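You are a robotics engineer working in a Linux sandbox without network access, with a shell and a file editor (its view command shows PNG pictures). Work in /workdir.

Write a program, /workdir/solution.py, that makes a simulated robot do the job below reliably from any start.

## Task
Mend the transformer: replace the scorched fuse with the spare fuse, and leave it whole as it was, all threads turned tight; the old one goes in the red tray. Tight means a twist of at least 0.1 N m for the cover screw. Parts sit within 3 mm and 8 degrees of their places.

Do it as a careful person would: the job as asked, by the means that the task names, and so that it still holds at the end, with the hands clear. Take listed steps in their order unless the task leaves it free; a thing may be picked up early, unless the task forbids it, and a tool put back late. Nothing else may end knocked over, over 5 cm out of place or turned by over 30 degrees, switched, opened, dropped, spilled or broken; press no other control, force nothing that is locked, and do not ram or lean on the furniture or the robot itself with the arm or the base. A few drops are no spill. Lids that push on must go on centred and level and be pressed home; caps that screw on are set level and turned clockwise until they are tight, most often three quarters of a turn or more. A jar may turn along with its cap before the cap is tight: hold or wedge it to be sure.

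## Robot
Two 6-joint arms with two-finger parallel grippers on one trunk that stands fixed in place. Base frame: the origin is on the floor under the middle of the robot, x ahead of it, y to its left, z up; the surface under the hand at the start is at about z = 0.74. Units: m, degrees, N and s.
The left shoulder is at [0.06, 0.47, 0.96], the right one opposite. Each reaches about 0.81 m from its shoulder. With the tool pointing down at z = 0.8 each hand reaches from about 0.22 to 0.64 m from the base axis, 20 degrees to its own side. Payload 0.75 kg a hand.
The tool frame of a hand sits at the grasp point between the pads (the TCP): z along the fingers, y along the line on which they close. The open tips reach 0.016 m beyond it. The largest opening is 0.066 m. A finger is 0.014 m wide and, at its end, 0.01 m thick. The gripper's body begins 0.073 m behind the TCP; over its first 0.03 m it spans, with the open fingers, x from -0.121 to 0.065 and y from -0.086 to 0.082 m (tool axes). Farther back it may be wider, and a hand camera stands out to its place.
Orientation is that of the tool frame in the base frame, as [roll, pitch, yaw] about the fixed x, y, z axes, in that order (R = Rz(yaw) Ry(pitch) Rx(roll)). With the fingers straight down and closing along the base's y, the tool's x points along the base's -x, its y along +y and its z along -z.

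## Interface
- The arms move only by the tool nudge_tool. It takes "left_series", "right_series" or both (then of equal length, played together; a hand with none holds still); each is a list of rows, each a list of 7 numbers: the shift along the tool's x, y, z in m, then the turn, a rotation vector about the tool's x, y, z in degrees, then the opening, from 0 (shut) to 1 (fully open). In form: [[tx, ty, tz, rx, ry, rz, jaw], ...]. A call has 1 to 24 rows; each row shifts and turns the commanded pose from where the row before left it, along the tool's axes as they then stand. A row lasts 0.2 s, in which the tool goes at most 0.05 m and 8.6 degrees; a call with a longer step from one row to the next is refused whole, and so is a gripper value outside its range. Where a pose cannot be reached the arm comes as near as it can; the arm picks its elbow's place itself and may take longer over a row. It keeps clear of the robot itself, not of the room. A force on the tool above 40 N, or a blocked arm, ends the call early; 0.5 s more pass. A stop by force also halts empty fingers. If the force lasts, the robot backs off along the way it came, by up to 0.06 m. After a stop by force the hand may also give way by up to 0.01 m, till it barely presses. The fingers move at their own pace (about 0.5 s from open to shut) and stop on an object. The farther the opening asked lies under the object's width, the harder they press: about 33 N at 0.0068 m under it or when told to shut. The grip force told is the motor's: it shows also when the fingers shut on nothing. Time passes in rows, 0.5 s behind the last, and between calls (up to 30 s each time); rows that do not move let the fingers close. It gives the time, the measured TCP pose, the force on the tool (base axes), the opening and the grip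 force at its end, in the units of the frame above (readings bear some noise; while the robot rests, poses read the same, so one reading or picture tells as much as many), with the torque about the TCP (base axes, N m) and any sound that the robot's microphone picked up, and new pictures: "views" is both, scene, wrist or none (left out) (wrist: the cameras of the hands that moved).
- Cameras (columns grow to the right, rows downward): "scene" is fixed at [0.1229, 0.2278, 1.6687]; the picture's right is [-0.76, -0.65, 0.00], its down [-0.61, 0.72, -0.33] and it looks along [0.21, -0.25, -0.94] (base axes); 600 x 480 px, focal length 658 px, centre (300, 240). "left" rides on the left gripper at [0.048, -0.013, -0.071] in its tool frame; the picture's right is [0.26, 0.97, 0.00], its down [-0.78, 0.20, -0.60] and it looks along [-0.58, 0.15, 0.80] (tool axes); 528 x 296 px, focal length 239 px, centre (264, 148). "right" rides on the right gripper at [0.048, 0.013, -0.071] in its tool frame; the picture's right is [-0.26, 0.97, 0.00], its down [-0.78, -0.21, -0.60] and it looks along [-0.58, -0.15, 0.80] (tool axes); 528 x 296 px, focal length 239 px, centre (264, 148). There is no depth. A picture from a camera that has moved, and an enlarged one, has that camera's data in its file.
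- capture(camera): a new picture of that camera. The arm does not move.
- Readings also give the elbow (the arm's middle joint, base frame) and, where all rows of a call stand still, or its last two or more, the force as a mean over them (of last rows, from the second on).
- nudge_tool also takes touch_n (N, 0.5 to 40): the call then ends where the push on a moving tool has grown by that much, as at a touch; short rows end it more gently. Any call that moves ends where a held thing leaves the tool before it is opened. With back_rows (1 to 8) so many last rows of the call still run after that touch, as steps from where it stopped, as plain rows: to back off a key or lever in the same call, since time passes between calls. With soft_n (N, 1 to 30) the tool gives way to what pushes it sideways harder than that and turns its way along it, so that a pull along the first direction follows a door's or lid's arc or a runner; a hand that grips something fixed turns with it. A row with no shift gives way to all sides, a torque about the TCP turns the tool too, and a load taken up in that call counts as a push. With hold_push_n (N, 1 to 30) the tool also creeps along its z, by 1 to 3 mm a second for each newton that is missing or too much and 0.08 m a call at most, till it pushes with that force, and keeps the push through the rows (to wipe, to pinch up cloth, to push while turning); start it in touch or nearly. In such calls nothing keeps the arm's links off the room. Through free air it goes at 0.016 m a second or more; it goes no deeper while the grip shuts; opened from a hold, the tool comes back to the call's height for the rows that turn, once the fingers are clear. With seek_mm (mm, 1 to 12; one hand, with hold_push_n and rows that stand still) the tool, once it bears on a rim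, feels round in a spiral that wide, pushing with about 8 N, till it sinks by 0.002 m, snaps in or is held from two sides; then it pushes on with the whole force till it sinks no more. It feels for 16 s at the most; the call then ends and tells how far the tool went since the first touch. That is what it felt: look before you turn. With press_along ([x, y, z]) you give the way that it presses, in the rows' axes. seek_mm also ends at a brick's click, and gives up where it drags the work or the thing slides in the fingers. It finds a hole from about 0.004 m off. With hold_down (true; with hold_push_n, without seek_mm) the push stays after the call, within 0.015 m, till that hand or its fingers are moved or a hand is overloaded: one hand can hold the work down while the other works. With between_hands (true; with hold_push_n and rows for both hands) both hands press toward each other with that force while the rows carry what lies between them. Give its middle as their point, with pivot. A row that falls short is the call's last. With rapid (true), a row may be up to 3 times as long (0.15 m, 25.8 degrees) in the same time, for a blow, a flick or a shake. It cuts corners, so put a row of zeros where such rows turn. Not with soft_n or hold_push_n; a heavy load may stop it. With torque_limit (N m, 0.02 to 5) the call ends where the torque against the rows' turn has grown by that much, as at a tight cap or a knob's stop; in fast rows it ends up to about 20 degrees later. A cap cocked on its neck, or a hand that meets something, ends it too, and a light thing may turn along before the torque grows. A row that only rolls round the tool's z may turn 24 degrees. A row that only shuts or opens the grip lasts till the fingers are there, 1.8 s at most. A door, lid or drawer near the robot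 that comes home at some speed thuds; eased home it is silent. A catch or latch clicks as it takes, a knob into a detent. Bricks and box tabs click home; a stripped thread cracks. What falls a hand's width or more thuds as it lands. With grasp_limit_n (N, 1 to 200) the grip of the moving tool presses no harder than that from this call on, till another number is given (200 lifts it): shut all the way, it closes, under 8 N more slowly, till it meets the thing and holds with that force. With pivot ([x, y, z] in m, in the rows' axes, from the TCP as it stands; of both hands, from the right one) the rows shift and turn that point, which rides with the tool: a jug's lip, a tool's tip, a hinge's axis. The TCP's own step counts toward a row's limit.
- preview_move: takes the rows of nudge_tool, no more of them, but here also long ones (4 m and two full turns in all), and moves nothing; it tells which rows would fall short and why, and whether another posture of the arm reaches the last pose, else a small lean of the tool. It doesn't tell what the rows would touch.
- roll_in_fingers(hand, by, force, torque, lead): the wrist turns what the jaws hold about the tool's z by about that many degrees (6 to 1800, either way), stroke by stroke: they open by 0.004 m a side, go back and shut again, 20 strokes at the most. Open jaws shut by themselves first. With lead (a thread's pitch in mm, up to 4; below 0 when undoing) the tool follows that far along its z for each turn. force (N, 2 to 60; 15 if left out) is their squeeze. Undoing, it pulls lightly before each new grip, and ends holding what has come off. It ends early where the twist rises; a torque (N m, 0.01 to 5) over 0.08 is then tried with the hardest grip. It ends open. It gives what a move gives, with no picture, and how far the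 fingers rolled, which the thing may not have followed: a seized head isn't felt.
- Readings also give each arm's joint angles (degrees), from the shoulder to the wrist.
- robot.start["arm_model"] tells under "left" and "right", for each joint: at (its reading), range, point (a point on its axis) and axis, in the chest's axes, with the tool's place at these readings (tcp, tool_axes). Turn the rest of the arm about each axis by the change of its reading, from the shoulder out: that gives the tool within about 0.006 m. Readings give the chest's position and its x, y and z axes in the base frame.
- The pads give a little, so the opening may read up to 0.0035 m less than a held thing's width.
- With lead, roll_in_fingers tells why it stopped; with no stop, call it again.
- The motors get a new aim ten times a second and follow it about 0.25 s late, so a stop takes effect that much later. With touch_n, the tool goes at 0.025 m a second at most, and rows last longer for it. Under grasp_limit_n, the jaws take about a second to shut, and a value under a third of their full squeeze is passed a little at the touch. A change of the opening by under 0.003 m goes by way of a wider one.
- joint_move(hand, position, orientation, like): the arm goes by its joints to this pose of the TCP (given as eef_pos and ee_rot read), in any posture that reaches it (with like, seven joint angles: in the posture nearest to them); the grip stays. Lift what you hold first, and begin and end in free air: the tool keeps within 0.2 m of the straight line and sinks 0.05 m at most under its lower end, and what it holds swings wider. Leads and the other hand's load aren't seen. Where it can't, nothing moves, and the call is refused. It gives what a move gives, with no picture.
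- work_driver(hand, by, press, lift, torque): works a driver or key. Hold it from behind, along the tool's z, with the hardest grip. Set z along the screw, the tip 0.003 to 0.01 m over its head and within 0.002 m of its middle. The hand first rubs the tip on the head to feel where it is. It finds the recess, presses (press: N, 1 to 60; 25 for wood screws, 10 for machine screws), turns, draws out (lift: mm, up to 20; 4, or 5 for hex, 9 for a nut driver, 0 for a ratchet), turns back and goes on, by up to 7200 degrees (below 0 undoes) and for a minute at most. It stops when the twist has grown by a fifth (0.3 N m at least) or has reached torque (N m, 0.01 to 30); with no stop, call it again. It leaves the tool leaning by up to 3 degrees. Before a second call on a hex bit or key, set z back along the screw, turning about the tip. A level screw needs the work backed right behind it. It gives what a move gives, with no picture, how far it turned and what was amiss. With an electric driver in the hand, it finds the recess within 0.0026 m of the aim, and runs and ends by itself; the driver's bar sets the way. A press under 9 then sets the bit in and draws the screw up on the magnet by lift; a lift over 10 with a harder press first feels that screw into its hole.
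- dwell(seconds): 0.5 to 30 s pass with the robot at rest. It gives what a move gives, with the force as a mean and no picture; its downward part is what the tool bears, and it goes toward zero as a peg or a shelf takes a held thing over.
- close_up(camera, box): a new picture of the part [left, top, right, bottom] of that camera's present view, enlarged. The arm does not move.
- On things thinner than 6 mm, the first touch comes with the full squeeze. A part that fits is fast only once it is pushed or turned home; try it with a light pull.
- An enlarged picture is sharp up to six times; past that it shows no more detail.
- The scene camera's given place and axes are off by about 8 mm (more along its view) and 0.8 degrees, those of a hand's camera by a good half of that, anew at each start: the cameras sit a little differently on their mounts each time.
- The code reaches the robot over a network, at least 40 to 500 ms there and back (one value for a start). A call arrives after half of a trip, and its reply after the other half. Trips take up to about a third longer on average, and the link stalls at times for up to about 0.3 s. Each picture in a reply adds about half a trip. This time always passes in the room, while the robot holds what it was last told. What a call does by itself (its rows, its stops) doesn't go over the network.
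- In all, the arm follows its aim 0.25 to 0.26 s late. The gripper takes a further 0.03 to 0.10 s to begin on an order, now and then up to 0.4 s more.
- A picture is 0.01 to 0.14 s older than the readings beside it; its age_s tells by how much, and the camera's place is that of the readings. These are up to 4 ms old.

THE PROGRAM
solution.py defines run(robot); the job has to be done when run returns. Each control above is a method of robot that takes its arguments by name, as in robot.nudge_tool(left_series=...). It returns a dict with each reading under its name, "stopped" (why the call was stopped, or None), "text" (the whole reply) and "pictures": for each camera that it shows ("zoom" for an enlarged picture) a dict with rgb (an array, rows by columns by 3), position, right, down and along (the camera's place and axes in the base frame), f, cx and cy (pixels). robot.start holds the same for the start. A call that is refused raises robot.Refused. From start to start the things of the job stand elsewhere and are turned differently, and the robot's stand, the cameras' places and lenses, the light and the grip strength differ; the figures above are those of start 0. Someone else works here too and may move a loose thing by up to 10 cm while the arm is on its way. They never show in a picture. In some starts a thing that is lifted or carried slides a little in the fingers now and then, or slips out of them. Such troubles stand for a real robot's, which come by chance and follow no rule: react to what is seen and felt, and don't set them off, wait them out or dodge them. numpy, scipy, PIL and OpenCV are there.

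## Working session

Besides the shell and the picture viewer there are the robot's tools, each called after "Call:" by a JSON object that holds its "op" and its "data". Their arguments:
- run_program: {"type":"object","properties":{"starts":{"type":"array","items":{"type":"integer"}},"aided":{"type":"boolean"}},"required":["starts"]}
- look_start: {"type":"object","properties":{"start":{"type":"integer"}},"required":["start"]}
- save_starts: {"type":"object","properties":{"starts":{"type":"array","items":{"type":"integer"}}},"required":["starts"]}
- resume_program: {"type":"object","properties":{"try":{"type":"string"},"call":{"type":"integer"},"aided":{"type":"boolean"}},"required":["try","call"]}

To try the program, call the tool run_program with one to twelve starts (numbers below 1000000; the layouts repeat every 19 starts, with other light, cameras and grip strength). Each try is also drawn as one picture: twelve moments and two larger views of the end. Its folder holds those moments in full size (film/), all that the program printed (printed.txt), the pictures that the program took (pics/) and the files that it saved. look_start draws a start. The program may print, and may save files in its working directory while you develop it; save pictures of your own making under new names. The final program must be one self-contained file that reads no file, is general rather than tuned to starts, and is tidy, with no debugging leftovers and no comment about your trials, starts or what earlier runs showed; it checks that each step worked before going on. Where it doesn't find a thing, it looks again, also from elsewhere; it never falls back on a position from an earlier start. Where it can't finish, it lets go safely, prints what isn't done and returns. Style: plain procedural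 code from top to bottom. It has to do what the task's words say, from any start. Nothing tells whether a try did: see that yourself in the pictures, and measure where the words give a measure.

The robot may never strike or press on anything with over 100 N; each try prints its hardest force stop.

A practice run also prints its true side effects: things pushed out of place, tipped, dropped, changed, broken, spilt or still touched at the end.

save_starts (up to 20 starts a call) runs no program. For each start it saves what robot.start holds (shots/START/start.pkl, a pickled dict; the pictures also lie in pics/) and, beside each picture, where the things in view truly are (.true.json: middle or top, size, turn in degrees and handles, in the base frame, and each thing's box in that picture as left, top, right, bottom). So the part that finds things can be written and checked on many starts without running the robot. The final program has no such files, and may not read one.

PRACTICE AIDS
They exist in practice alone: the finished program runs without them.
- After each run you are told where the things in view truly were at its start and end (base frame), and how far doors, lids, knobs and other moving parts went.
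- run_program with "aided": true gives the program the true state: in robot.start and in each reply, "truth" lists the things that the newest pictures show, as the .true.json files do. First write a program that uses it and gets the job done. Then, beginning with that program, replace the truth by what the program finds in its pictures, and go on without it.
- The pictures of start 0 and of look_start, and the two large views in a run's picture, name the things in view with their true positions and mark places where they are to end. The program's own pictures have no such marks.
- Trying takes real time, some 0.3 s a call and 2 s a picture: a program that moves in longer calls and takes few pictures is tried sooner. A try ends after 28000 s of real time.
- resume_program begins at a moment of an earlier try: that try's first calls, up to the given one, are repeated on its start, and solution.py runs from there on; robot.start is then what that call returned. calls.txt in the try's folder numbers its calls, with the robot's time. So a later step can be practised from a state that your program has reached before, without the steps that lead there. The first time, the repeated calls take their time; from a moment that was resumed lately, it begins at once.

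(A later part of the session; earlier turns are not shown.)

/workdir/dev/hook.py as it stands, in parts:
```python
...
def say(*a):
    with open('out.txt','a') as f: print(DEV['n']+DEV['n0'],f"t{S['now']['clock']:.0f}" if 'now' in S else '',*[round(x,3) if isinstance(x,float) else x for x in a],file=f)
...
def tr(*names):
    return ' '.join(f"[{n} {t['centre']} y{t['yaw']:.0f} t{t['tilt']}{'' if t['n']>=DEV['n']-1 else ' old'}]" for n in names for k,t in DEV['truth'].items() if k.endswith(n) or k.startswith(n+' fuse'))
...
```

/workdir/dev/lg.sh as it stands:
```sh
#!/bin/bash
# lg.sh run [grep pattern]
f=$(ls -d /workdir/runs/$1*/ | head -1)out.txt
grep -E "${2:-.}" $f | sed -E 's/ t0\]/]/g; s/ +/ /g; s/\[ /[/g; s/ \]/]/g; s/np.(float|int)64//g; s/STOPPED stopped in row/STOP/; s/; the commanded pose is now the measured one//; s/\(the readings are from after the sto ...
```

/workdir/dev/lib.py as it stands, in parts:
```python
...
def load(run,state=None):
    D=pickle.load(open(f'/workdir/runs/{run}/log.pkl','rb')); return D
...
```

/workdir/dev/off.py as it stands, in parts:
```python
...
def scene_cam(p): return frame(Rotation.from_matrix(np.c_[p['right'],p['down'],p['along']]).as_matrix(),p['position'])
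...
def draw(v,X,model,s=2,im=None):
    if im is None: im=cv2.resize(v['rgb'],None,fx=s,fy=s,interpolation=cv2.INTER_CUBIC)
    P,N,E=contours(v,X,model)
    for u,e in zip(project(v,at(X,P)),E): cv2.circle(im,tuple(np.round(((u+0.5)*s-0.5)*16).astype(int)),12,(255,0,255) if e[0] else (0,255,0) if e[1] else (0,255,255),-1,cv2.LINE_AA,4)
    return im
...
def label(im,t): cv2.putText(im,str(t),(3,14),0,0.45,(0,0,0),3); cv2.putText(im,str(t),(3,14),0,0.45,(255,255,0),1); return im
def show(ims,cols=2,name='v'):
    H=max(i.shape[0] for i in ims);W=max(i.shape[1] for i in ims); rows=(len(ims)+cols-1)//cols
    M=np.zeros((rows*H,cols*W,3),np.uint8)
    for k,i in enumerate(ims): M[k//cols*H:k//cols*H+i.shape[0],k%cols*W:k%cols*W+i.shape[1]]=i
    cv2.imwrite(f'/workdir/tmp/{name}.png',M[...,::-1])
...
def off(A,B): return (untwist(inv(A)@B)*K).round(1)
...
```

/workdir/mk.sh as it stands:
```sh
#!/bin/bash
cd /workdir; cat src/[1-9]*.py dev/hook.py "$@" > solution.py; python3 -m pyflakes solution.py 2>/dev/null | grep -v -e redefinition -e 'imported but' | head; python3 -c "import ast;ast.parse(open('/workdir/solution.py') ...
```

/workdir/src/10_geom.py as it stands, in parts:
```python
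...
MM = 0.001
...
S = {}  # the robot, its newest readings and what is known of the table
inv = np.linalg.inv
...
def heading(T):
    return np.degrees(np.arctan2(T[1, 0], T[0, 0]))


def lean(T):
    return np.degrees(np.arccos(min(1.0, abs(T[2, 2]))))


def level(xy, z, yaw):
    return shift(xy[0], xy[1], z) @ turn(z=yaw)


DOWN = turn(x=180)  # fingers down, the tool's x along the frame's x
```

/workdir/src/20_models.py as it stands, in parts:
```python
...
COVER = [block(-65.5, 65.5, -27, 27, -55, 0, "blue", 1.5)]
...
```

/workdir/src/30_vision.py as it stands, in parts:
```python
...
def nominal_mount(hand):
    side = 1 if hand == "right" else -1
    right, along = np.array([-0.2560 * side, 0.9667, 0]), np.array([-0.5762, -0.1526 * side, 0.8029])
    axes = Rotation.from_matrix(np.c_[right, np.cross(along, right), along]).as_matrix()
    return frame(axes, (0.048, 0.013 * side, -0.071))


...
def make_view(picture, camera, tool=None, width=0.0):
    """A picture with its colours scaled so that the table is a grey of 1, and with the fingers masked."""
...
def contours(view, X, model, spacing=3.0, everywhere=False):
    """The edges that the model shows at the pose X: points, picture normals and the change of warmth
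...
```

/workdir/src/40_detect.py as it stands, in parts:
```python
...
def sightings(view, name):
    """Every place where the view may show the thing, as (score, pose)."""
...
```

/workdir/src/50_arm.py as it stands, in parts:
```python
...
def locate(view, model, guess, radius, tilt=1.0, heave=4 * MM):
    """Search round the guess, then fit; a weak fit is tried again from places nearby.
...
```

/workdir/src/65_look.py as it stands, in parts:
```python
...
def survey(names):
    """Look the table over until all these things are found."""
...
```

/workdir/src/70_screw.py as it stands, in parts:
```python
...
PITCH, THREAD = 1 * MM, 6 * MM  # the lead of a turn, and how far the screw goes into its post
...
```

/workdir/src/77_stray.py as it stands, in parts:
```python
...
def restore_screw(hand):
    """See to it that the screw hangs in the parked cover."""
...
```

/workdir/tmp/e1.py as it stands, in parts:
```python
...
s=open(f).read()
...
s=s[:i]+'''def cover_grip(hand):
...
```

```bash
cd /workdir && cat > dev/g16.py <<'E'
def _setup(_):
    D=pickle.load(open('/workdir/shots/20417/start.pkl','rb'))
    S['robot'].start=dict(S['robot'].start,pictures=D['pictures'])
    S['where'].update(cover='table',scorched='tray',spare='clips')
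    S['place']['base']=level([.451,-.095],.795,-116)
    survey(["cover","tray","rest","stand"]); S['hand']='right'
    S['seat height']=S['place']['cover'][2,3]+5*MM; S['rise']=THREAD
def _scr(hand): restore_screw(hand); say('RESTORED',tr('cover','screw'))
STEPS=[(_setup,'setup'),(_scr,'screw')]
_begin=begin
def begin(robot):
    D=pickle.load(open('/workdir/shots/20417/start.pkl','rb'))
    robot.start=dict(D,**{k:v for k,v in robot.start.items() if k!='pictures'})
    _begin(robot)
E
./mk.sh dev/g16.py dev/main.py; cat src/60_plan.py | head -150
```

```text
# ---------------------------------------------------------------- keeping clear of things

# Boxes round each thing, in its own frame: x from, x to, half the width, height above the table
BOXES = {"base": [(-0.068, 0.096, 0.029, 0.06)],
         "cover": [(-0.066, 0.066, 0.027, 0.062)],
         "tray": [(-0.055, 0.055, 0.04, 0.024)],
         "rest": [(-0.028, 0.063, 0.02, 0.03)],
         "stand": [(-0.04, 0.04, 0.04, 0.066), (-0.022, 0.022, 0.022, 0.215)],
         "spare": [(-0.019, 0.019, 0.006, 0.011)],
         "scorched": [(-0.019, 0.019, 0.006, 0.011)]}
OUTLINE = np.array([(-121, -25), (-121, 25), (-30, 86), (30, 86), (65, 35), (65, -35), (30, -86), (-30, -86)]) * MM
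BODY = np.array([[*scale * (a + t * (b - a)), -z] for a, b in zip(OUTLINE, np.roll(OUTLINE, 1, 0))
                 for t in (0, 0.33, 0.67) for scale, z in ((0.6, 0.073), (1, 0.073), (1, 0.12), (1, 0.17))])
FINGERS = np.vstack([finger_tip(0.026, side, length) for side in (1, -1) for length in (30, 60)])
COVER_RIM = np.array([[x, y, -55] for x in np.linspace(-66, 66, 7) for y in (-27, 0, 27)]) * MM
NOTHING = np.zeros((0, 3))
# Balls round one side of the shut gripper that the robot keeps off its trunk (centre, radius); two ride on the finger
BALLS = np.array([[1, 5, 10, 34], [0, 6, -45, 54], [3, 42, -102, 70], [-118, 10, -115, 31], [55, 0, -92, 37]]) * MM


def room(points, ignore=()):
    """The least distance from the points to the things on the table."""
    least = 1.0
    for name, X in S["place"].items():
        if name not in ignore:
            x, y, z = at(inv(level(X[:2, 3], TABLE, heading(X))), points).T
            for x0, x1, half, top in BOXES[name]:
                out = np.c_[np.maximum(x0 - x, x - x1), abs(y) - half, z - top]
                least = min(least, (norm(out.clip(0), axis=1) + out.max(1).clip(None, 0)).min())
    return least


def footprint(name):
    """Points round a thing, at the height of the table."""
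    X = S["place"][name]
    outline = [[x, y, 0] for x0, x1, half, _ in BOXES[name] for x in np.linspace(x0, x1, 5) for y in (half, -half)]
    return at(level(X[:2, 3], TABLE, heading(X)), outline)


def trunk_room(hand, T, opening=AJAR):
    """How far the gripper stays from where the robot would stop it at the front or the top of its trunk."""
    balls = BALLS + np.outer([1, 1, 0, 0, 0], [0, 0.033 * opening, 0, 0])
    balls = np.r_[balls, balls * [1, -1, 1, 1]]
    out = at(advanced(T, -S["skew"][hand]), balls[:, :3])[:, [0, 2]] - S["trunk"]
    return (norm(out.clip(0), axis=1) - balls[:, 3]).min()


def shortfall(hand, name, grips, ignore):
    """How far to draw a thing away from the trunk so that the hand has room at these (pose, opening) pairs."""
    distance, most = 0.0, 0.035 - S["drawn"].get(name, 0.0)
    while (distance < most and min(trunk_room(hand, shift(distance) @ T, opening) for T, opening in grips) < 0.012
           and room(footprint(name) + [distance, 0, 0], ignore) > 0.006):
        distance += 1 * MM
    say("shortfall", name, distance, S["place"][name][0, 3], S["skew"][hand][:3] * 1e3)  #D
    return distance


def elbow(hand, T):
    wrist, root = at(T, [0, 0, -0.2]), shoulder(hand)
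    along = unit(wrist - root)
    bend = np.sqrt(max(0.0, 0.306 ** 2 - (stretch(hand, T) / 2) ** 2))
    return (wrist + root) / 2 + bend * unit([0, 0, 1] - along[2] * along)


def arm_points(hand, T, load=NOTHING):
    """Points on the gripper, on its load and under the forearm."""
    forearm = np.linspace(at(T, [0, 0, -0.2]), elbow(hand, T), 8) - [0, 0, 0.04]
    return np.r_[at(T, np.r_[BODY, FINGERS, load]), forearm]


def ease(hand, T, ignore=()):
    """The hand's room at a pose, less a toll for a stretched arm and a wound-up wrist; below 0 it is no use."""
    reach, roll = stretch(hand, T), abs(wrist_roll(hand, T))
    if reach > 0.592 or roll > 150:
        return -reach - roll / 1000
    space = min(room(arm_points(hand, T), ignore), trunk_room(hand, T), 0.04)
    return space - 0.4 * max(0.0, reach - 0.555) - roll * 3e-5


def ease_leaning(hand, T, ignore):
    """As ease, with a toll for a wrist that is nearly straight or bent far."""
    bend = np.degrees(np.arccos(unit(at(T, [0, 0, -0.2]) - elbow(hand, T)) @ T[:3, 2]))
    toll = 2e-3 * max(0.0, abs(bend - 70) - 40) + 1e-3 * max(0.0, abs(wrist_roll(hand, T)) - 125)
    return ease(hand, T, ignore) - toll


def best_grip(hand, name, grip, ignore=()):
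    """The grip (the tool's pose in the thing's frame) or its half-turned twin, whichever comes easier."""
    return max((grip, turn(z=180) @ grip), key=lambda G: ease(hand, S["place"][name] @ G, (name, *ignore)))


def fuse_grip(pitch=0):
    """Fingers across the fuse's middle; a pitch leans the wrist back along the fuse for more reach."""
    return DOWN @ turn(y=-pitch) @ shift(-pitch * 0.22 * MM, 0, -11.5 * MM)


COVER_GRIP = shift(z=-3 * MM) @ DOWN
ROLLED = shift(0, 27 * MM, -55 * MM) @ turn(x=-48) @ shift(0, -27 * MM, 55 * MM)  # the cover, leaned on its edge


def free_spots(hand):
    """Points in the hand's reach on the strip of table that the things stand on, and the strip's limits."""
    xs = np.concatenate([footprint(name)[:, 0] for name in ("base", "tray", "rest")])
    near, far = np.clip(min(xs), 0.21, 0.31), max(xs)
    grid = np.array([(x, y) for x in np.arange(max(near + 0.02, 0.26), far - 0.02, 0.01)
                     for y in np.arange(-0.5, 0.5, 0.015)])
    reach = norm(grid - shoulder(hand)[:2], axis=1)
    return grid[(reach > 0.25) & (reach < 0.59)], near, far


def detour(xy):
    """A toll for a spot that is far from the base or behind the screwdriver."""
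    base, stand = (S["place"][name][:2, 3] for name in ("base", "stand"))
    return 0.05 * norm(xy - base) + 0.15 * max(0.0, 0.15 - norm(np.linspace(base, xy, 8) - stand, axis=1).min())


def parking_place(hand, grip):
    """Where to stand the cover: with room round it, close to the base, not where its screw may have fallen,
    and out of the way of the fuses and of the rest, should that have to be drawn away from the trunk."""
    spots, near, far = free_spots(hand)
    tray, options = S["place"]["tray"][:2, 3], []
    drawn = [max(0.0, 0.26 - S["place"]["rest"][0, 3]) * (S["where"]["spare"] == "rest"), 0, 0]
    for xy in spots:
        if room(np.array([[*xy, TABLE]]), ["cover"]) < 0.035:
            continue
        strewn = max([0.0] + [0.13 - norm(xy - point) for point in S["strewn"]])
        for swing in range(-90, 91, 15):
            X = level(xy, TABLE + 55 * MM, heading(S["place"]["cover"]) + swing)
            rim = at(X, COVER_RIM)
            if near - 0.005 < rim[:, 0].min() and rim[:, 0].max() < far + 0.01:
                toll = detour(xy) + 0.06 * max(0.0, 0.25 - norm(xy - tray)) + 3e-5 * abs(swing) + 0.3 * strewn
                space = min(room(rim, ["cover"]), room(rim - drawn, set(S["place"]) - {"rest"}), 0.045)
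                options.append((space - toll, toll, X))
    options.sort(key=lambda option: -option[0])
    rated = [(min(score, ease(hand, X @ grip, ["cover"]) + 0.005 - toll), X) for score, toll, X in options[:1000]]
    if not rated:
        raise Failed("there is no room to put the cover down")
    say("parking", max(r[0] for r in rated), len(options))  #D
    return max(rated, key=lambda option: option[0])[1]


def rolling_place(hand, grip):
    """Where the held cover can be rolled over sideways, with room for it to land and for the leaning hand."""
    spots, near, far = free_spots(hand)

    def rating(X):
        body = at(X @ ROLLED @ grip, BODY)
        swept = np.r_[at(X, COVER_RIM), at(X @ shift(y=0.06), COVER_RIM), body[body[:, 2] < TABLE + 0.05]]
        inside = min(swept[:, 0].min() - near + 0.04, far + 0.04 - swept[:, 0].max(), 0.55 - abs(swept[:, 1]).max())
        space = min(inside, room(swept, ["cover"]), ease(hand, X @ grip, ["cover"]))
```

Call:
{"op": "resume_program", "data": {"try": "071_start20417", "call": 473, "aided": true}}

```text
start 20417: the program ran to its end; ended at 1300 s after 221 calls; force stops 2, the hardest at 43 N; side effects: scrap tray was pushed out of place; picture: runs/074_start20417/film.png
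truly, at the start (base frame, m): transformer base middle [0.451, -0.101, 0.768], turned -116.0 degrees; blue transformer cover middle [0.457, -0.089, 0.772], turned -116.0 degrees; spare fuse middle [0.34, 0.084, 0.764], turned -98.0 degrees; cover screw middle [0.457, -0.089, 0.796], turned -116.0 degrees; scorched fuse middle [0.441, -0.122, 0.772], turned -116.0 degrees; red tray top [0.321, -0.056, 0.744], turned 91.0 degrees; orange screwdriver middle [0.464, -0.275, 0.85], turned -129.0 degrees; wooden tool stand middle [0.467, -0.271, 0.773], turned -123.0 degrees; red tray middle [0.321, -0.056, 0.752], turned 91.0 degrees; wooden fuse rest middle [0.339, 0.066, 0.751], turned -98.0 degrees; transformer leaflet middle [0.695, -0.025, 0.873], turned -73.0 degrees
truly, at the end (base frame, m): transformer base middle [0.448, -0.107, 0.768], turned -117.0 degrees; blue transformer cover middle [0.274, -0.378, 0.767], turned -112.0 degrees; spare fuse middle [0.293, -0.119, 0.745], turned -91.0 degrees; cover screw middle [0.291, -0.355, 0.747], turned -55.0 degrees; scorched fuse middle [0.306, -0.015, 0.749], turned -132.0 degrees; red tray top [0.304, 0.01, 0.744], turned 90.0 degrees; orange screwdriver middle [0.464, -0.275, 0.85], turned -129.0 degrees; wooden tool stand middle [0.467, -0.271, 0.773], turned -123.0 degrees; wooden fuse rest middle [0.345, 0.111, 0.751], turned -93.0 degrees
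_scr: the fingers missed the cover screw
_scr: the fingers missed the cover screw
_scr: the fingers missed the cover screw
_scr: the fingers missed the cover screw
_scr: the fingers missed the cover screw
_scr: the fingers missed the cover screw
Not done: screw
```

```bash
cd /workdir && dev/lg.sh 074 'spot|relay|shut|TROUBLE|slant|insert|over hole|sought|STOP|inspect' 210 | head -70; cat src/60_plan.py | sed -n 150,260p
```

```text
21 t917 spot .253 76 (array([292.05, -430.97, 787.23]), 140) [screw [.354, -.088, .744] y144 t76]
23 t928 spot .0 0 None [screw [.354, -.088, .744] y144 t76]
25 t931 spot .0 0 None [screw [.354, -.088, .744] y144 t76]
27 t935 spot .0 0 None [screw [.354, -.088, .744] y144 t76]
29 t938 spot .679 76 (array([360.9 , -77.99, 732.34]), 10) [screw [.354, -.088, .744] y144 t76]
31 t944 spot .664 76 (array([357.88, -82.39, 736.56]), 10) [screw [.354, -.088, .744] y144 t76]
31 t944 relay screw 76 180 .003
33 t951 spot .589 76 (array([357.05, -83.1 , 740.23]), 10) [screw [.354, -.088, .744] y144 t76]
37 t958 spot .592 76 (array([357.34, -83.04, 740.23]), 10) [screw [.354, -.088, .744] y144 t76]
41 t968 shut F=[2.5, 1.7, 2.1] Tz=0.0 w=9.6 
58 t1005 spot .498 76 (array([322.15, -360.43, 787.46]), 170) [screw [.339, -.36, .747] y-63 t76]
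61 t1012 spot .502 0 (array([322.96, -347.9 , 790.34]), 0) [screw [.339, -.36, .747] y-63 t76]
61 t1012 relay screw 0 90 .037
64 t1018 spot .475 180 (array([342.06, -346.25, 794.59]), 0) [screw [.339, -.36, .747] y-63 t76]
68 t1023 spot .475 180 (array([344.95, -344.33, 798.22]), 0) [screw [.339, -.36, .747] y-63 t76]
72 t1030 shut F=[-1.3, -.4, .0] Tz=0.09 w=0.0 
75 t1035 TROUBLE _scr the fingers missed the cover screw [cover [.321, -.381, .767] y-119 t180] [base [.448, -.107, .768] y-117] [screw [.339, -.36, .747] y-63 t76] [spare [.293, -.119, .745] y-91 t9] [scorched
85 t1050 spot .506 76 (array([322.88, -360.03, 786.86]), 170) [screw [.339, -.36, .747] y-63 t76]
88 t1059 spot .439 0 (array([330.64, -371.85, 797.85]), 0) [screw [.339, -.36, .747] y-63 t76]
88 t1059 relay screw 0 60 .016
92 t1069 spot .527 0 (array([348.02, -360.2 , 798.58]), 0) [screw [.339, -.36, .747] y-63 t76]
96 t1076 spot .503 0 (array([353.8 , -353.63, 790.79]), 0) [screw [.339, -.36, .747] y-63 t76]
100 t1085 shut F=[-5.8, -3.4, 1.6] Tz=0.0 w=0.1 
103 t1090 TROUBLE _scr the fingers missed the cover screw [cover [.321, -.38, .767] y-118 t180] [base [.448, -.107, .768] y-117] [screw [.339, -.36, .747] y-62 t76] [spare [.293, -.119, .745] y-91 t9] [scorched
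113 t1104 spot .503 76 (array([322.8 , -359.37, 787.38]), 170) [screw [.339, -.36, .747] y-62 t76]
116 t1112 spot .418 0 (array([330.11, -369.61, 793.91]), 0) [screw [.339, -.36, .747] y-62 t76]
116 t1112 relay screw 0 60 .014
120 t1122 spot .535 0 (array([347.03, -358.74, 794.31]), 0) [screw [.339, -.36, .747] y-62 t76]
125 t1129 spot .493 0 (array([352.98, -352.42, 791.14]), 0) [screw [.339, -.36, .747] y-62 t76]
130 t1141 shut F=[2.4, -.2, .2] Tz=0.03 w=0.0 
133 t1146 TROUBLE _scr the fingers missed the cover screw [cover [.313, -.372, .767] y-116 t180] [base [.448, -.107, .768] y-117] [screw [.331, -.351, .747] y-61 t76] [spare [.293, -.119, .745] y-91 t9] [scorch
144 t1162 spot .518 76 (array([315.71, -359.35, 786.15]), 160) [screw [.331, -.351, .747] y-61 t76]
147 t1171 spot .479 0 (array([317.74, -337.55, 790.03]), 0) [screw [.331, -.351, .747] y-61 t76]
147 t1171 relay screw 0 90 .037
150 t1177 spot .411 180 (array([333.52, -336.63, 794.36]), 0) [screw [.331, -.351, .747] y-61 t76]
154 t1181 spot .518 180 (array([336.75, -336.45, 791.73]), 0) [screw [.331, -.351, .747] y-61 t76]
158 t1188 shut F=[-.8, .9, 2.2] Tz=-.13 w=0.0 
161 t1193 TROUBLE _scr the fingers missed the cover screw [cover [.3, -.374, .767] y-115 t180] [base [.448, -.107, .768] y-117] [screw [.318, -.352, .747] y-60 t76] [spare [.293, -.119, .745] y-91 t9] [scorched
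172 t1210 spot .505 76 (array([306.46, -363.92, 786.48]), 170) [screw [.318, -.352, .747] y-60 t76]
175 t1217 spot .63 180 (array([303.5 , -345.52, 789.84]), 0) [screw [.318, -.352, .747] y-60 t76]
175 t1217 relay screw 180 90 .037
178 t1224 spot .426 0 (array([322.74, -339.62, 794.44]), 0) [screw [.318, -.352, .747] y-60 t76]
182 t1230 spot .532 180 (array([324.09, -338.32, 795.04]), 0) [screw [.318, -.352, .747] y-60 t76]
187 t1238 shut F=[-1.1, -.7, 2.0] Tz=-.1 w=0.0 
190 t1244 TROUBLE _scr the fingers missed the cover screw [cover [.287, -.375, .767] y-113 t180] [base [.448, -.107, .768] y-117] [screw [.304, -.353, .747] y-57 t76] [spare [.293, -.119, .745] y-91 t9] [scorch
201 t1260 spot .504 76 (array([283.4 , -354.24, 787.21]), 160) [screw [.304, -.353, .747] y-57 t76]
204 t1268 spot .605 180 (array([287.21, -346.53, 790.07]), 0) [screw [.304, -.353, .747] y-57 t76]
204 t1268 relay screw 180 90 .036
207 t1274 spot .429 0 (array([306.22, -340.4 , 794.44]), 0) [screw [.304, -.353, .747] y-57 t76]
211 t1280 spot .469 180 (array([309.4 , -339.29, 791.67]), 0) [screw [.304, -.353, .747] y-57 t76]
215 t1288 shut F=[1.7, .5, 3.0] Tz=-.02 w=0.1 
218 t1293 TROUBLE _scr the fingers missed the cover screw [cover [.274, -.378, .767] y-112 t180] [base [.448, -.107, .768] y-117] [screw [.291, -.355, .747] y-55 t76] [spare [.293, -.119, .745] y-91 t9] [scorch
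        space = min(inside, room(swept, ["cover"]), ease(hand, X @ grip, ["cover"]))
        toll = detour(X[:2, 3]) + 1e-3 * max(0.0, abs(wrist_roll(hand, X @ grip)) - 70)
        return min(space, ease_leaning(hand, X @ ROLLED @ grip, ["cover"])) - toll

    X = max((level(xy, TABLE + 55 * MM, yaw) for xy in spots[::3] for yaw in range(0, 360, 20)), key=rating)
    say("rolling place", rating(X), X[:3, 3], heading(X), wrist_roll(hand, X @ grip))  #D
    if rating(X) < -0.025:
        raise Failed("there is no room to roll the cover over")
    return X


def relay_place(hand, other, pitch, name):
    """Where a fuse can lie for one hand to take it upright and the other at the pitch: (ease, pose)."""
    best = (-9.0, None)
    for xy in free_spots(hand)[0]:
        toll = detour(xy) + 0.5 * max(0.0, 0.055 - room(np.array([[*xy, TABLE]]), [name]))
        if 0.04 - toll > best[0] and norm(xy - shoulder(other)[:2]) < 0.7:
            for swing in (0, 30, -30):
                X = level(xy, TABLE + 5.3 * MM, bearing(other, xy) + 180 + swing)
                score = ease(other, X @ fuse_grip(pitch), [name])
                if score - toll > best[0]:
                    score = min(score, max(ease(hand, X @ turn(z=flip) @ fuse_grip(), [name]) for flip in (0, 180)))
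                    best = max(best, (score - toll, X), key=lambda option: option[0])
    return best


def release_pose(hand, held):
    """The easiest pose from which a fuse, held so, drops well inside the tray: (ease, pose)."""
    tray, options = S["place"]["tray"], []
    for x, y in [(x, y) for x in (0, -0.022, 0.022) for y in (0, -0.01, 0.01)]:
        point = at(tray, [x, y, 6 * MM])
        for roll in (0, -30, 30, -60, 60):
            for limit in (0.56, 0.575, 0.588):
                upright = level(point[:2], point[2], bearing(hand, point) + 180 - roll) @ DOWN
                T = within_reach(hand, upright, limit - 0.01) @ shift(*-held[:3, 3])
                options.append((ease(hand, T, ["tray", "scorched"]) - 0.3 * np.hypot(x, y) - 2e-4 * lean(T), T))
    return max(options, key=lambda option: option[0])


def viewpoint(hand, point):
    """A pose from which the hand's camera sees the point beyond the shut fingers."""
    yaw = bearing(hand, point) + 180
    poses = [level(point[:2], point[2], yaw - roll) @ DOWN @ turn(y=-pitch) @ shift(0.02, 0, -0.17)
             for pitch in range(0, 46, 5) for roll in (0, -30, 30, -60, 60)]
    return max(poses, key=lambda T: ease(hand, T) - 2e-4 * lean(T))


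def past_trunk(T, point):
    """The pose, swung outward about a point on the table until the trunk does not hide that from the camera."""
    for angle in range(0, 41, 2):
        swung = shift(*point) @ turn(y=angle) @ shift(*-point) @ T
        if at(swung, [0.048, 0, -0.071])[0] + point[0] > 0.41:
            break
    return swung


def raised(T, z):
    return shift(z=max(0.0, z - T[2, 3])) @ T


def crossing(hand, A, B):
    """Poses from A, over the hand, to B, with the wrist turning the way that its range allows."""
    roll = reading(hand, "joint angles")[6] * (1 if hand == "right" else -1)
    roll += wrap(wrist_roll(hand, A) - roll)
    swing = bearing(hand, B[:3, 3]) - bearing(hand, A[:3, 3]) + roll - wrist_roll(hand, B)
    first, last = (gap(level(T[:2, 3], T[2, 3], heading(T)) @ DOWN, T) for T in (A, B))
    poses = []
    for t in np.linspace(0, 1, int(max(norm(B[:3, 3] - A[:3, 3]) / 0.038, abs(swing) / 7.5)) + 2):
        p = A[:3, 3] + t * (B[:3, 3] - A[:3, 3])
        upright = level(p[:2], p[2], heading(A) + t * swing) @ DOWN
        poses.append(within_reach(hand, advanced(upright, first + t * (last - first)), 0.588))
    return poses


def clearance(hand, T, load, ignore):
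    return min(room(arm_points(hand, T, load), ignore), trunk_room(hand, T, OPEN) + 0.015)


def go_by(hand, route, goal, opening=None):
    if move(hand, goal, opening, via=route):
        raise Failed(f"the {hand} arm was stopped on its way: {S['now']['stopped']}")


def skim(hand, goal, load, ignore):
    """Across to the goal at its own height, rising only where things are in the way, and ending over it if need be."""
    stations = crossing(hand, shift(z=goal[2, 3] - tool(hand)[2, 3]) @ tool(hand), goal)
    poses = stations[:1] + [T for A, B in zip(stations, stations[1:]) for T in between(A, B, 0.013, 4)]
    lifts = [max(np.arange(0, 0.15, 0.005),
                 key=lambda z: min(clearance(hand, shift(z=z) @ T, load, ignore), 0.02) - 0.1 * z) for T in poses]
    route = [within_reach(hand, shift(z=max(lifts[max(0, i - 1):i + 2])) @ T, 0.59) for i, T in enumerate(poses)]
    say("skim", goal[:3, 3], (np.array(lifts) * 1e3).round().astype(int))  #D
    go_by(hand, route[:-1], route[-1])


def travel(hand, goal, opening=None, ignore=(), make_way=True):
    """Up, across and down to the goal, no higher than the things on the way make it needful.
    The other hand is first sent out of the way."""
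    if S["at work"] - {hand} and make_way:
        stand_by(HANDS[hand == "left"])
    S["at work"].add(hand)
    routes = []
    for z in np.arange(0.80, 1.03, 0.02):
        route = crossing(hand, raised(tool(hand), z), raised(goal, z))
        space = min(clearance(hand, T, NOTHING, ignore) for T in route)
        routes.append((min(space, 0.025) - 0.03 * z, route))
        if space >= 0.025:
            break
    route = max(routes, key=lambda option: option[0])[1]
    say("travel", hand, goal[:3, 3], "z", min(T[2, 3] for T in route), "room", max(r[0] for r in routes) + 0.024)  #D
    if norm(route[-1][:3, 3] - goal[:3, 3]) < MM:
        route = route[:-1]
```

```bash
cd /workdir && cat dev/off.py; grep -n "def make_view" -A22 src/30_vision.py; grep -n "def nominal_mount" -A12 src/*.py; cat runs/071_start20417/pics/550_right.json; sed -n 169,200p src/30_vision.py; grep -n "def contours" -A32 src/30_vision.py
```

```text
import sys,glob,os,pickle,time
for f in sorted(glob.glob('/workdir/src/[1-8]*.py')): exec(compile(open(f).read(),f,'exec'))
np.set_printoptions(precision=2,suppress=True,linewidth=200)
K=np.array([1e3,1e3,1e3,57.3,57.3,57.3])
def tool_of(st,h): return frame(Rotation.from_euler('xyz',st[h+'_ee_rot'],degrees=True).as_matrix(),st[h+'_eef_pos'])
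def scene_cam(p): return frame(Rotation.from_matrix(np.c_[p['right'],p['down'],p['along']]).as_matrix(),p['position'])
def survey_data(run):
    D=pickle.load(open(f'/workdir/runs/{run}/log.pkl','rb')); T=pickle.load(open(f'/workdir/runs/{run}/truth.pkl','rb')); st=D['start']
    cam={h:calibrate([st['pictures'][h]]+[l['reply']['pictures'][h] for l in D['log'][:4] if h in l['reply'].get('pictures',{})],h,st[h+'_gripper_width'])[0] for h in HANDS}
    V=[]
    for i,l in enumerate([dict(reply=st,state=st,tag='start')]+D['log']):
        for k,p in l['reply'].get('pictures',{}).items():
            if k=='scene': v=make_view(p,scene_cam(p))
            else:
                h=l['tag'] if k=='zoom' else k; t=tool_of(l['state'],h); v=make_view(p,t@cam[h],t,l['state'][h+'_gripper_width'])
            v['tag']=l['tag']; v['kind']=k; v['i']=i; V.append(v)
    return T,V
RUNS=sorted([os.path.basename(r) for r in glob.glob('/workdir/runs/01[567]_*')],key=lambda r:int(r.split('start')[1]))
def draw(v,X,model,s=2,im=None):
    if im is None: im=cv2.resize(v['rgb'],None,fx=s,fy=s,interpolation=cv2.INTER_CUBIC)
    P,N,E=contours(v,X,model)
    for u,e in zip(project(v,at(X,P)),E): cv2.circle(im,tuple(np.round(((u+0.5)*s-0.5)*16).astype(int)),12,(255,0,255) if e[0] else (0,255,0) if e[1] else (0,255,255),-1,cv2.LINE_AA,4)
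    return im
def rect(v,X,xr,yr,z,s=8,axes='xy',grid=True):
    gx,gy=np.meshgrid(np.arange(xr[0],xr[1],1/s),np.arange(yr[1],yr[0],-1/s))
    P={'xy':np.dstack([gx,gy,0*gx+z]),'xz':np.dstack([gx,0*gx+z,gy]),'yz':np.dstack([0*gx+z,gx,gy])}[axes]/1e3
    u=project(v,at(X,P)).astype(np.float32)
    im=cv2.remap(v['rgb'],u[...,0],u[...,1],cv2.INTER_CUBIC)
    if not grid: return im
    for x in range(int(np.ceil(xr[0]/5))*5,xr[1],5):
        for y in range(int(np.ceil(yr[0]/5))*5,yr[1],5):
            cv2.circle(im,(int((x-xr[0])*s),int((yr[1]-y)*s)),1,(0,255,0) if x%10==0 and y%10==0 else (0,160,255),-1)
        if x%10==0: cv2.putText(im,str(x),(int((x-xr[0])*s)-6,10),0,0.35,(0,255,0))
    for y in range(int(np.ceil(yr[0]/10))*10,yr[1],10): cv2.putText(im,str(y),(0,int((yr[1]-y)*s)+4),0,0.35,(0,255,0))
    return im
def label(im,t): cv2.putText(im,str(t),(3,14),0,0.45,(0,0,0),3); cv2.putText(im,str(t),(3,14),0,0.45,(255,255,0),1); return im
def show(ims,cols=2,name='v'):
    H=max(i.shape[0] for i in ims);W=max(i.shape[1] for i in ims); rows=(len(ims)+cols-1)//cols
    M=np.zeros((rows*H,cols*W,3),np.uint8)
    for k,i in enumerate(ims): M[k//cols*H:k//cols*H+i.shape[0],k%cols*W:k%cols*W+i.shape[1]]=i
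    cv2.imwrite(f'/workdir/tmp/{name}.png',M[...,::-1])
def say(*a): pass
def note(**k): pass
def off(A,B): return (untwist(inv(A)@B)*K).round(1)
def tr(*a): return ''
36:def make_view(picture, camera, tool=None, width=0.0):
37-    """A picture with its colours scaled so that the table is a grey of 1, and with the fingers masked."""
38-    view = dict(rgb=picture["rgb"], f=picture["f"], cx=picture["cx"], cy=picture["cy"], camera=camera, tool=tool)
39-    rgb = cv2.GaussianBlur(picture["rgb"].astype(np.float32), (0, 0), 0.8)
40-    few = rgb[::4, ::4].reshape(-1, 3)
41-    total = few.sum(1).clip(1)
42-    greyish = (abs(few[:, 0] - few[:, 2]) < 0.11 * total) & (total > 150) & (total < 690)
43-    colour = rgb / (np.median(few[greyish], 0) if greyish.sum() > 200 else np.float32(110))
44-    view["colour"] = colour
45-    view["traits"] = np.dstack([0.7 * colour[..., 0] + 0.3 * colour[..., 1] - colour[..., 2], 0.6 * colour.mean(2)])
46-    hidden = np.zeros(rgb.shape[:2], np.uint8)
47-    if tool is not None:
48-        for side in (1, -1):
49-            fill_hull(hidden, project(view, at(tool, finger_tip(width, side, 62))))
50-    view["hidden"] = cv2.dilate(hidden, np.ones((7, 7), np.uint8))
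51-    return view
52-
53-
54-def in_sight(view, uv):
55-    rows, columns = view["hidden"].shape
56-    seen = (uv[:, 0] > 3) & (uv[:, 0] < columns - 4) & (uv[:, 1] > 3) & (uv[:, 1] < rows - 4)
57-    seen[seen] = view["hidden"][uv[seen, 1].astype(int), uv[seen, 0].astype(int)] == 0
58-    return seen
src/30_vision.py:3:def nominal_mount(hand):
src/30_vision.py-4-    side = 1 if hand == "right" else -1
src/30_vision.py-5-    right, along = np.array([-0.2560 * side, 0.9667, 0]), np.array([-0.5762, -0.1526 * side, 0.8029])
src/30_vision.py-6-    axes = Rotation.from_matrix(np.c_[right, np.cross(along, right), along]).as_matrix()
src/30_vision.py-7-    return frame(axes, (0.048, 0.013 * side, -0.071))
src/30_vision.py-8-
src/30_vision.py-9-
src/30_vision.py-10-def pixels(view, points):
src/30_vision.py-11-    """Where points given in the camera's frame lie in the picture."""
src/30_vision.py-12-    return points[..., :2] / np.maximum(points[..., 2:], 0.004) * view["f"] + [view["cx"] - 0.5, view["cy"] - 0.5]
src/30_vision.py-13-
src/30_vision.py-14-
src/30_vision.py-15-def project(view, points):
{"position": [0.3335, -0.3605, 0.9209], "right": [0.8203, 0.5315, -0.2113], "down": [0.5435, -0.8394, -0.0014], "along": [-0.1782, -0.1137, -0.9774], "f": 239.3, "cx": 264.0, "cy": 148.0, "age_s": 0.028}def search(view, model, guess, radius, yaws=(0,), scales=(1,)):
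    """Try the model at the given turns all around the guess; returns the best pose and its score."""
    centre = np.vstack([part["points"] for part in model]).mean(0)
    C = at(inv(view["camera"]) @ guess, centre)
    if C[2] < 0.02:
        return guess, 0.0
    span = radius * view["f"] / C[2]
    step = max(1.5, span / 14)
    grid = np.arange(-span, span + 0.1, step)
    offsets = np.array([(u, v) for u in grid for v in grid if np.hypot(u, v) <= span + 0.1])
    traits = cv2.GaussianBlur(view["traits"], (0, 0), 0.4 * step)
    visible = cv2.copyMakeBorder(1 - view["hidden"][1:-1, 1:-1], 1, 1, 1, 1, cv2.BORDER_CONSTANT).astype(np.float32)
    size = np.ptp(project(view, at(guess, np.vstack([part["points"] for part in model]))), axis=0).max()
    eye, best = view["camera"][:3, 3], (0.0, guess, offsets[0] * 0)
    for yaw in yaws:
        for scale in scales:
            X = guess @ shift(*centre) @ turn(z=yaw) @ shift(*-centre)
            X = shift(*(at(X, centre) - eye) * (1 / scale - 1)) @ X
            points, normals, expected = contours(view, X, model, max(2.0, size / 30), everywhere=True)
            if len(points) < 6:
                continue
            uv = project(view, at(X, points)) + offsets[:, None]
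            g = contrast(sample(traits, uv - step * normals), sample(traits, uv + step * normals), expected)
            g = np.clip(g / 0.2, -0.5, 1) * np.where(expected.any(1), 1, 0.4)
            score = (g * sample(visible, uv)).mean(1)
            if score.max() > best[0]:
                best = (score.max(), X, offsets[score.argmax()])
    score, X, offset = best
    middle = at(X, centre)
    return shift(*ground(view, project(view, middle) + offset, middle[2]) - middle) @ X, score


95:def contours(view, X, model, spacing=3.0, everywhere=False):
96-    """The edges that the model shows at the pose X: points, picture normals and the change of warmth
97-    and lightness to be expected across them (zeros where any change will do)."""
98-    T = inv(view["camera"]) @ X
99-    outlines = [(i, *silhouette(view, T, part, spacing)) for i, part in enumerate(model) if part["outlined"]]
100-    owner = np.concatenate([np.full(len(points), i) for i, points, _ in outlines])
101-    points, normals = np.vstack([o[1] for o in outlines]), np.vstack([o[2] for o in outlines])
102-    C = at(T, points)
103-    side, eye = unit(outward(normals, C)), inv(T)[:3, 3]
104-    inner = first_hit(model, eye, (C - 0.3 * MM * side) @ T[:3, :3])
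105-    outer = first_hit(model, eye, (C + 0.8 * MM * side) @ T[:3, :3])
106-    warm = np.array([WARMTH.get(part["stuff"], 0) for part in model] + [0])
107-    light = np.array([LIGHTNESS.get(part["stuff"], 2) for part in model] + [2])
108-    warmer, lighter = np.sign(warm[inner] - warm[outer]), np.sign(light[inner] - light[outer])
109-    expected = np.c_[warmer, lighter * (warmer == 0)]
110-    keep = (inner == owner) & (expected.any(1) | (outer < 0))
111-    if not everywhere:
112-        keep &= in_sight(view, pixels(view, C))
113-    return points[keep], normals[keep], expected[keep]
114-
115-
116-def contrast(inside, outside, expected, light=None):
117-    change = (inside - outside) / (((inside + outside)[..., 1:] / 2 if light is None else light) + 0.3)
118-    return np.where(expected.any(-1), (change * expected).sum(-1), norm(change, axis=-1))
119-
120-
121-def find_edges(view, uv, normals, expected, reach):
122-    """The offset along each normal to the best edge within reach (px), and its strength."""
123-    t = np.arange(-np.ceil(reach) - 1, np.ceil(reach) + 1.01, 0.5)
124-    values = sample(view["traits"], uv[:, None] + normals[:, None] * t[:, None])
125-    g, t = contrast(values[:, :-4], values[:, 4:], expected[:, None], values[..., 1:].mean(1, keepdims=True)), t[2:-2]
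126-    i, k = np.arange(len(uv)), np.argmax(g * (1 - 0.5 * (t / reach) ** 2), 1).clip(1, len(t) - 2)
127-    for _ in range(2):
```

```bash
cd /workdir && cat > dev/i1.py <<'E'
exec(open('/workdir/dev/off.py').read())
import json
def V(n,w):
    f=f'/workdir/runs/071_start20417/pics/{n:03d}_right'
    p=json.load(open(f+'.json')); p['rgb']=cv2.imread(f+'.png')[...,::-1].copy(); C=scene_cam(p)
    return make_view(p,C,C@inv(nominal_mount('right')),w)
ims=[]
v=V(522,.066); s,X=max(sightings(v,'cover'),key=lambda s:s[0]); print(s,X[:3,3],heading(X))
for n,w,r in ((524,.066,.012),(527,.066,.03),(530,.066,.03),(533,.026,.04),(537,.026,.005),(542,.026,.005),(550,.01,.04),(553,.01,.04),(559,.01,.04),(669,.01,.04)):
    v=V(n,w); Y,sh=locate(v,COVER,X,r,3.0); print(n,round(sh,2),Y[:3,3]*1e3,round(heading(Y)),round(lean(Y@DOWN),1),off(X,Y),len(contours(v,Y,COVER)[0]), 'tool',v['tool'][:3,3])
    ims.append(label(draw(v,Y,COVER,1),n)); 
    if n<550: X=Y
show(ims,3)
E
python3 dev/i1.py
```

```text
0.9193037207242895 [ 0.32 -0.36  0.8 ] 73.99461952872782
524 1.0 [ 318.1  -357.02  801.35] 74 0.2 [ 1.1  0.7  0.4 -0.2 -0.4  0.2] 193 tool [ 0.31 -0.4   0.83]
527 1.0 [ 313.33 -360.67  800.94] 74 1.7 [-4.8  3.6 -0.4 -1.3  0.9 -0.5] 108 tool [ 0.3  -0.36  0.97]
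530 0.97 [ 310.23 -357.15  801.14] 74 1.1 [ 2.5  4.   0.3  0.7 -0.2  0.3] 104 tool [ 0.31 -0.38  0.88]
533 0.93 [ 308.75 -353.65  798.81] 73 2.8 [ 3.   2.4 -2.3  1.6  1.7 -0.7] 101 tool [ 0.31 -0.38  0.86]
537 0.94 [ 311.44 -354.42  796.77] 74 2.5 [ 0.1 -2.8 -2.   1.5 -2.3  1.2] 105 tool [ 0.31 -0.37  0.83]
542 0.83 [ 311.28 -354.77  796.84] 75 2.0 [-0.4  0.1  0.1 -0.5 -0.4  0.5] 108 tool [ 0.31 -0.37  0.82]
550 0.83 [ 308.24 -355.89  801.16] 75 2.7 [-1.9  2.8  4.2 -1.2  2.8  0.1] 103 tool [ 0.32 -0.37  0.84]
553 0.86 [ 313.84 -344.36  799.8 ] 75 3.6 [10.7  0.3  2.9  0.4  2.9  0.1] 63 tool [ 0.3  -0.41  0.82]
559 0.81 [ 310.76 -354.23  800.  ] 75 3.4 [ 0.4  0.7  3.1  0.3  2.7 -0.2] 67 tool [ 0.31 -0.42  0.81]
669 0.86 [ 311.34 -350.15  800.93] 74 2.4 [ 4.5  1.3  4.  -2.   2.5 -0.9] 99 tool [ 0.32 -0.36  0.84]
```

View /workdir/tmp/v.png

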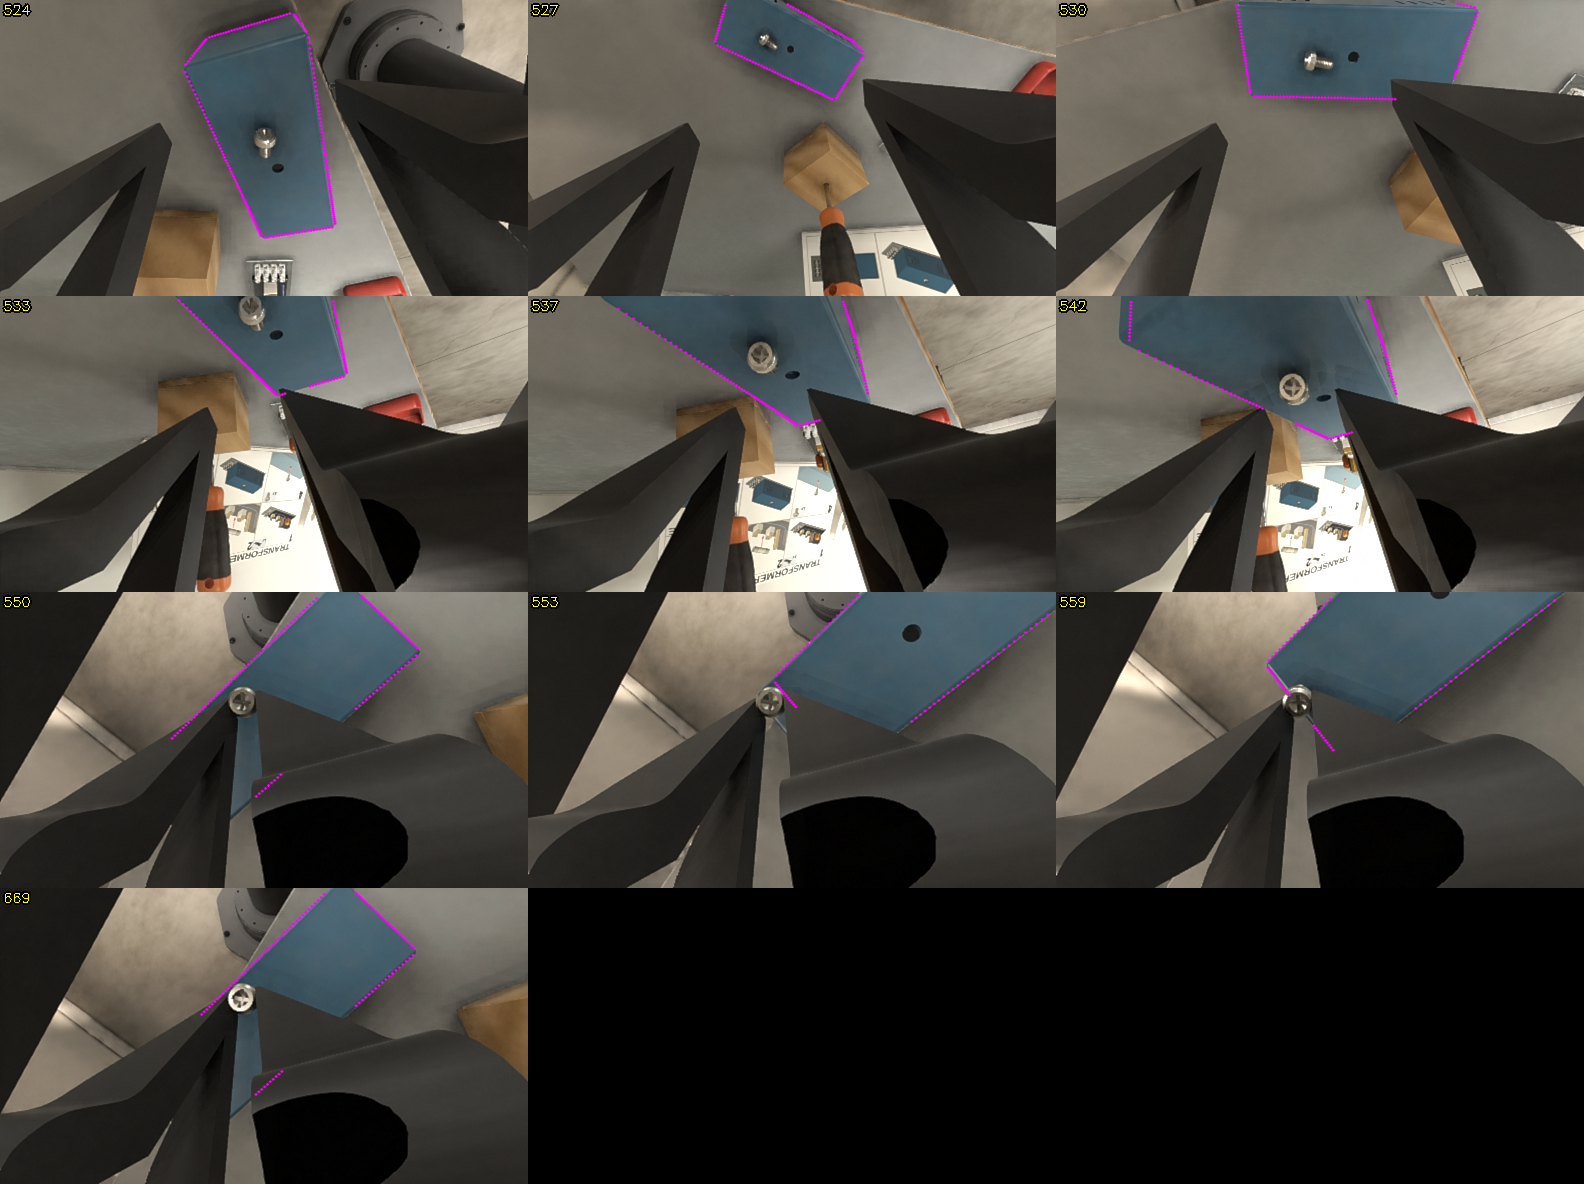

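```bash
cd /workdir && python3 - <<'E'
import glob,re
import numpy as np
rows=[];rows2=[];rows3=[]
for f in sorted(glob.glob('runs/0[5-7]*/out.txt')):
    L=open(f).read().split('\n')
    for i,l in enumerate(L):
        if ' insert ' in l:
            for m in L[i+1:i+6]:
                if ' locate ' in m: rows.append((f[5:18],m.split('locate')[1])); break
        if ' slant 0.016' in l:
            for m in L[i-1:i-4:-1]:
                if ' locate ' in m: rows2.append((f[5:18],m.split('locate')[1])); break
for r in rows: print(r[0],re.sub(' +',' ',r[1]))
print()
def mag(s): 
    v=[float(x) for x in re.findall(r'-?\d+\.?\d*',s)]; return round(v[0],2),round(np.hypot(v[1],v[2]))
print([mag(r[1]) for r in rows2])
E
```

```text
054_start19/o  0.203 [-16. 1.5 -0. 1.5 0. -4.2]
054_start19/o  1.0 [-9.3 -1.9 3.3 1.2 -0.4 0.3]
054_start20/o  1.0 [-6.5 0.9 3.4 0.2 -0.6 -0.3]
054_start28/o  1.0 [ 2.5 2.8 -1.6 -0.7 -1.5 -0.8]
055_start19/o  0.972 [-23.6 19. 7.1 3.4 -0.7 -2.6]
055_start21/o  0.626 [-5.4 2.3 -1.4 2.1 2.9 -1.4]
055_start21/o  0.447 [-0.1 -1.9 -0. -0. 1.1 -5.2]
055_start21/o  0.707 [ 3. 6.2 -1.7 1.4 1.3 -0.1]
055_start21/o  0.914 [-12.5 4.2 0.8 3.3 2. -0.2]
055_start22/o  1.0 [21.1 2.8 7.1 -0.3 -1.5 1.1]
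055_start25/o  1.0 [-3.5 1. -0.1 0.2 0.8 -0. ]
057_start22/o  1.0 [-15.9 8. 6.9 0.1 1.1 -0.3]
057_start27/o  1.0 [-3.1 4.2 4.7 -0.9 0.8 1.1]
057_start30/o  1.0 [ 0.6 -35.9 -12.3 -2. 4.8 3.5]
057_start31/o  0.052 [27.6 -5.4 0. 0.4 -0. 3.1]
057_start31/o  0.973 [ 29.8 30.4 -12.8 4. 2.8 -3.3]
068_start36/o  0.94 [11.3 3.6 -4.2 -1.7 -0.9 1.7]

[(0.96, 3), (1.0, 5), (1.0, 3), (1.0, 2), (1.0, 4), (0.98, 6), (0.97, 5), (1.0, 1), (1.0, 7), (1.0, 3), (0.99, 0), (0.98, 3), (1.0, 5), (1.0, 5), (0.61, 3), (1.0, 1), (1.0, 2), (1.0, 2)]
```

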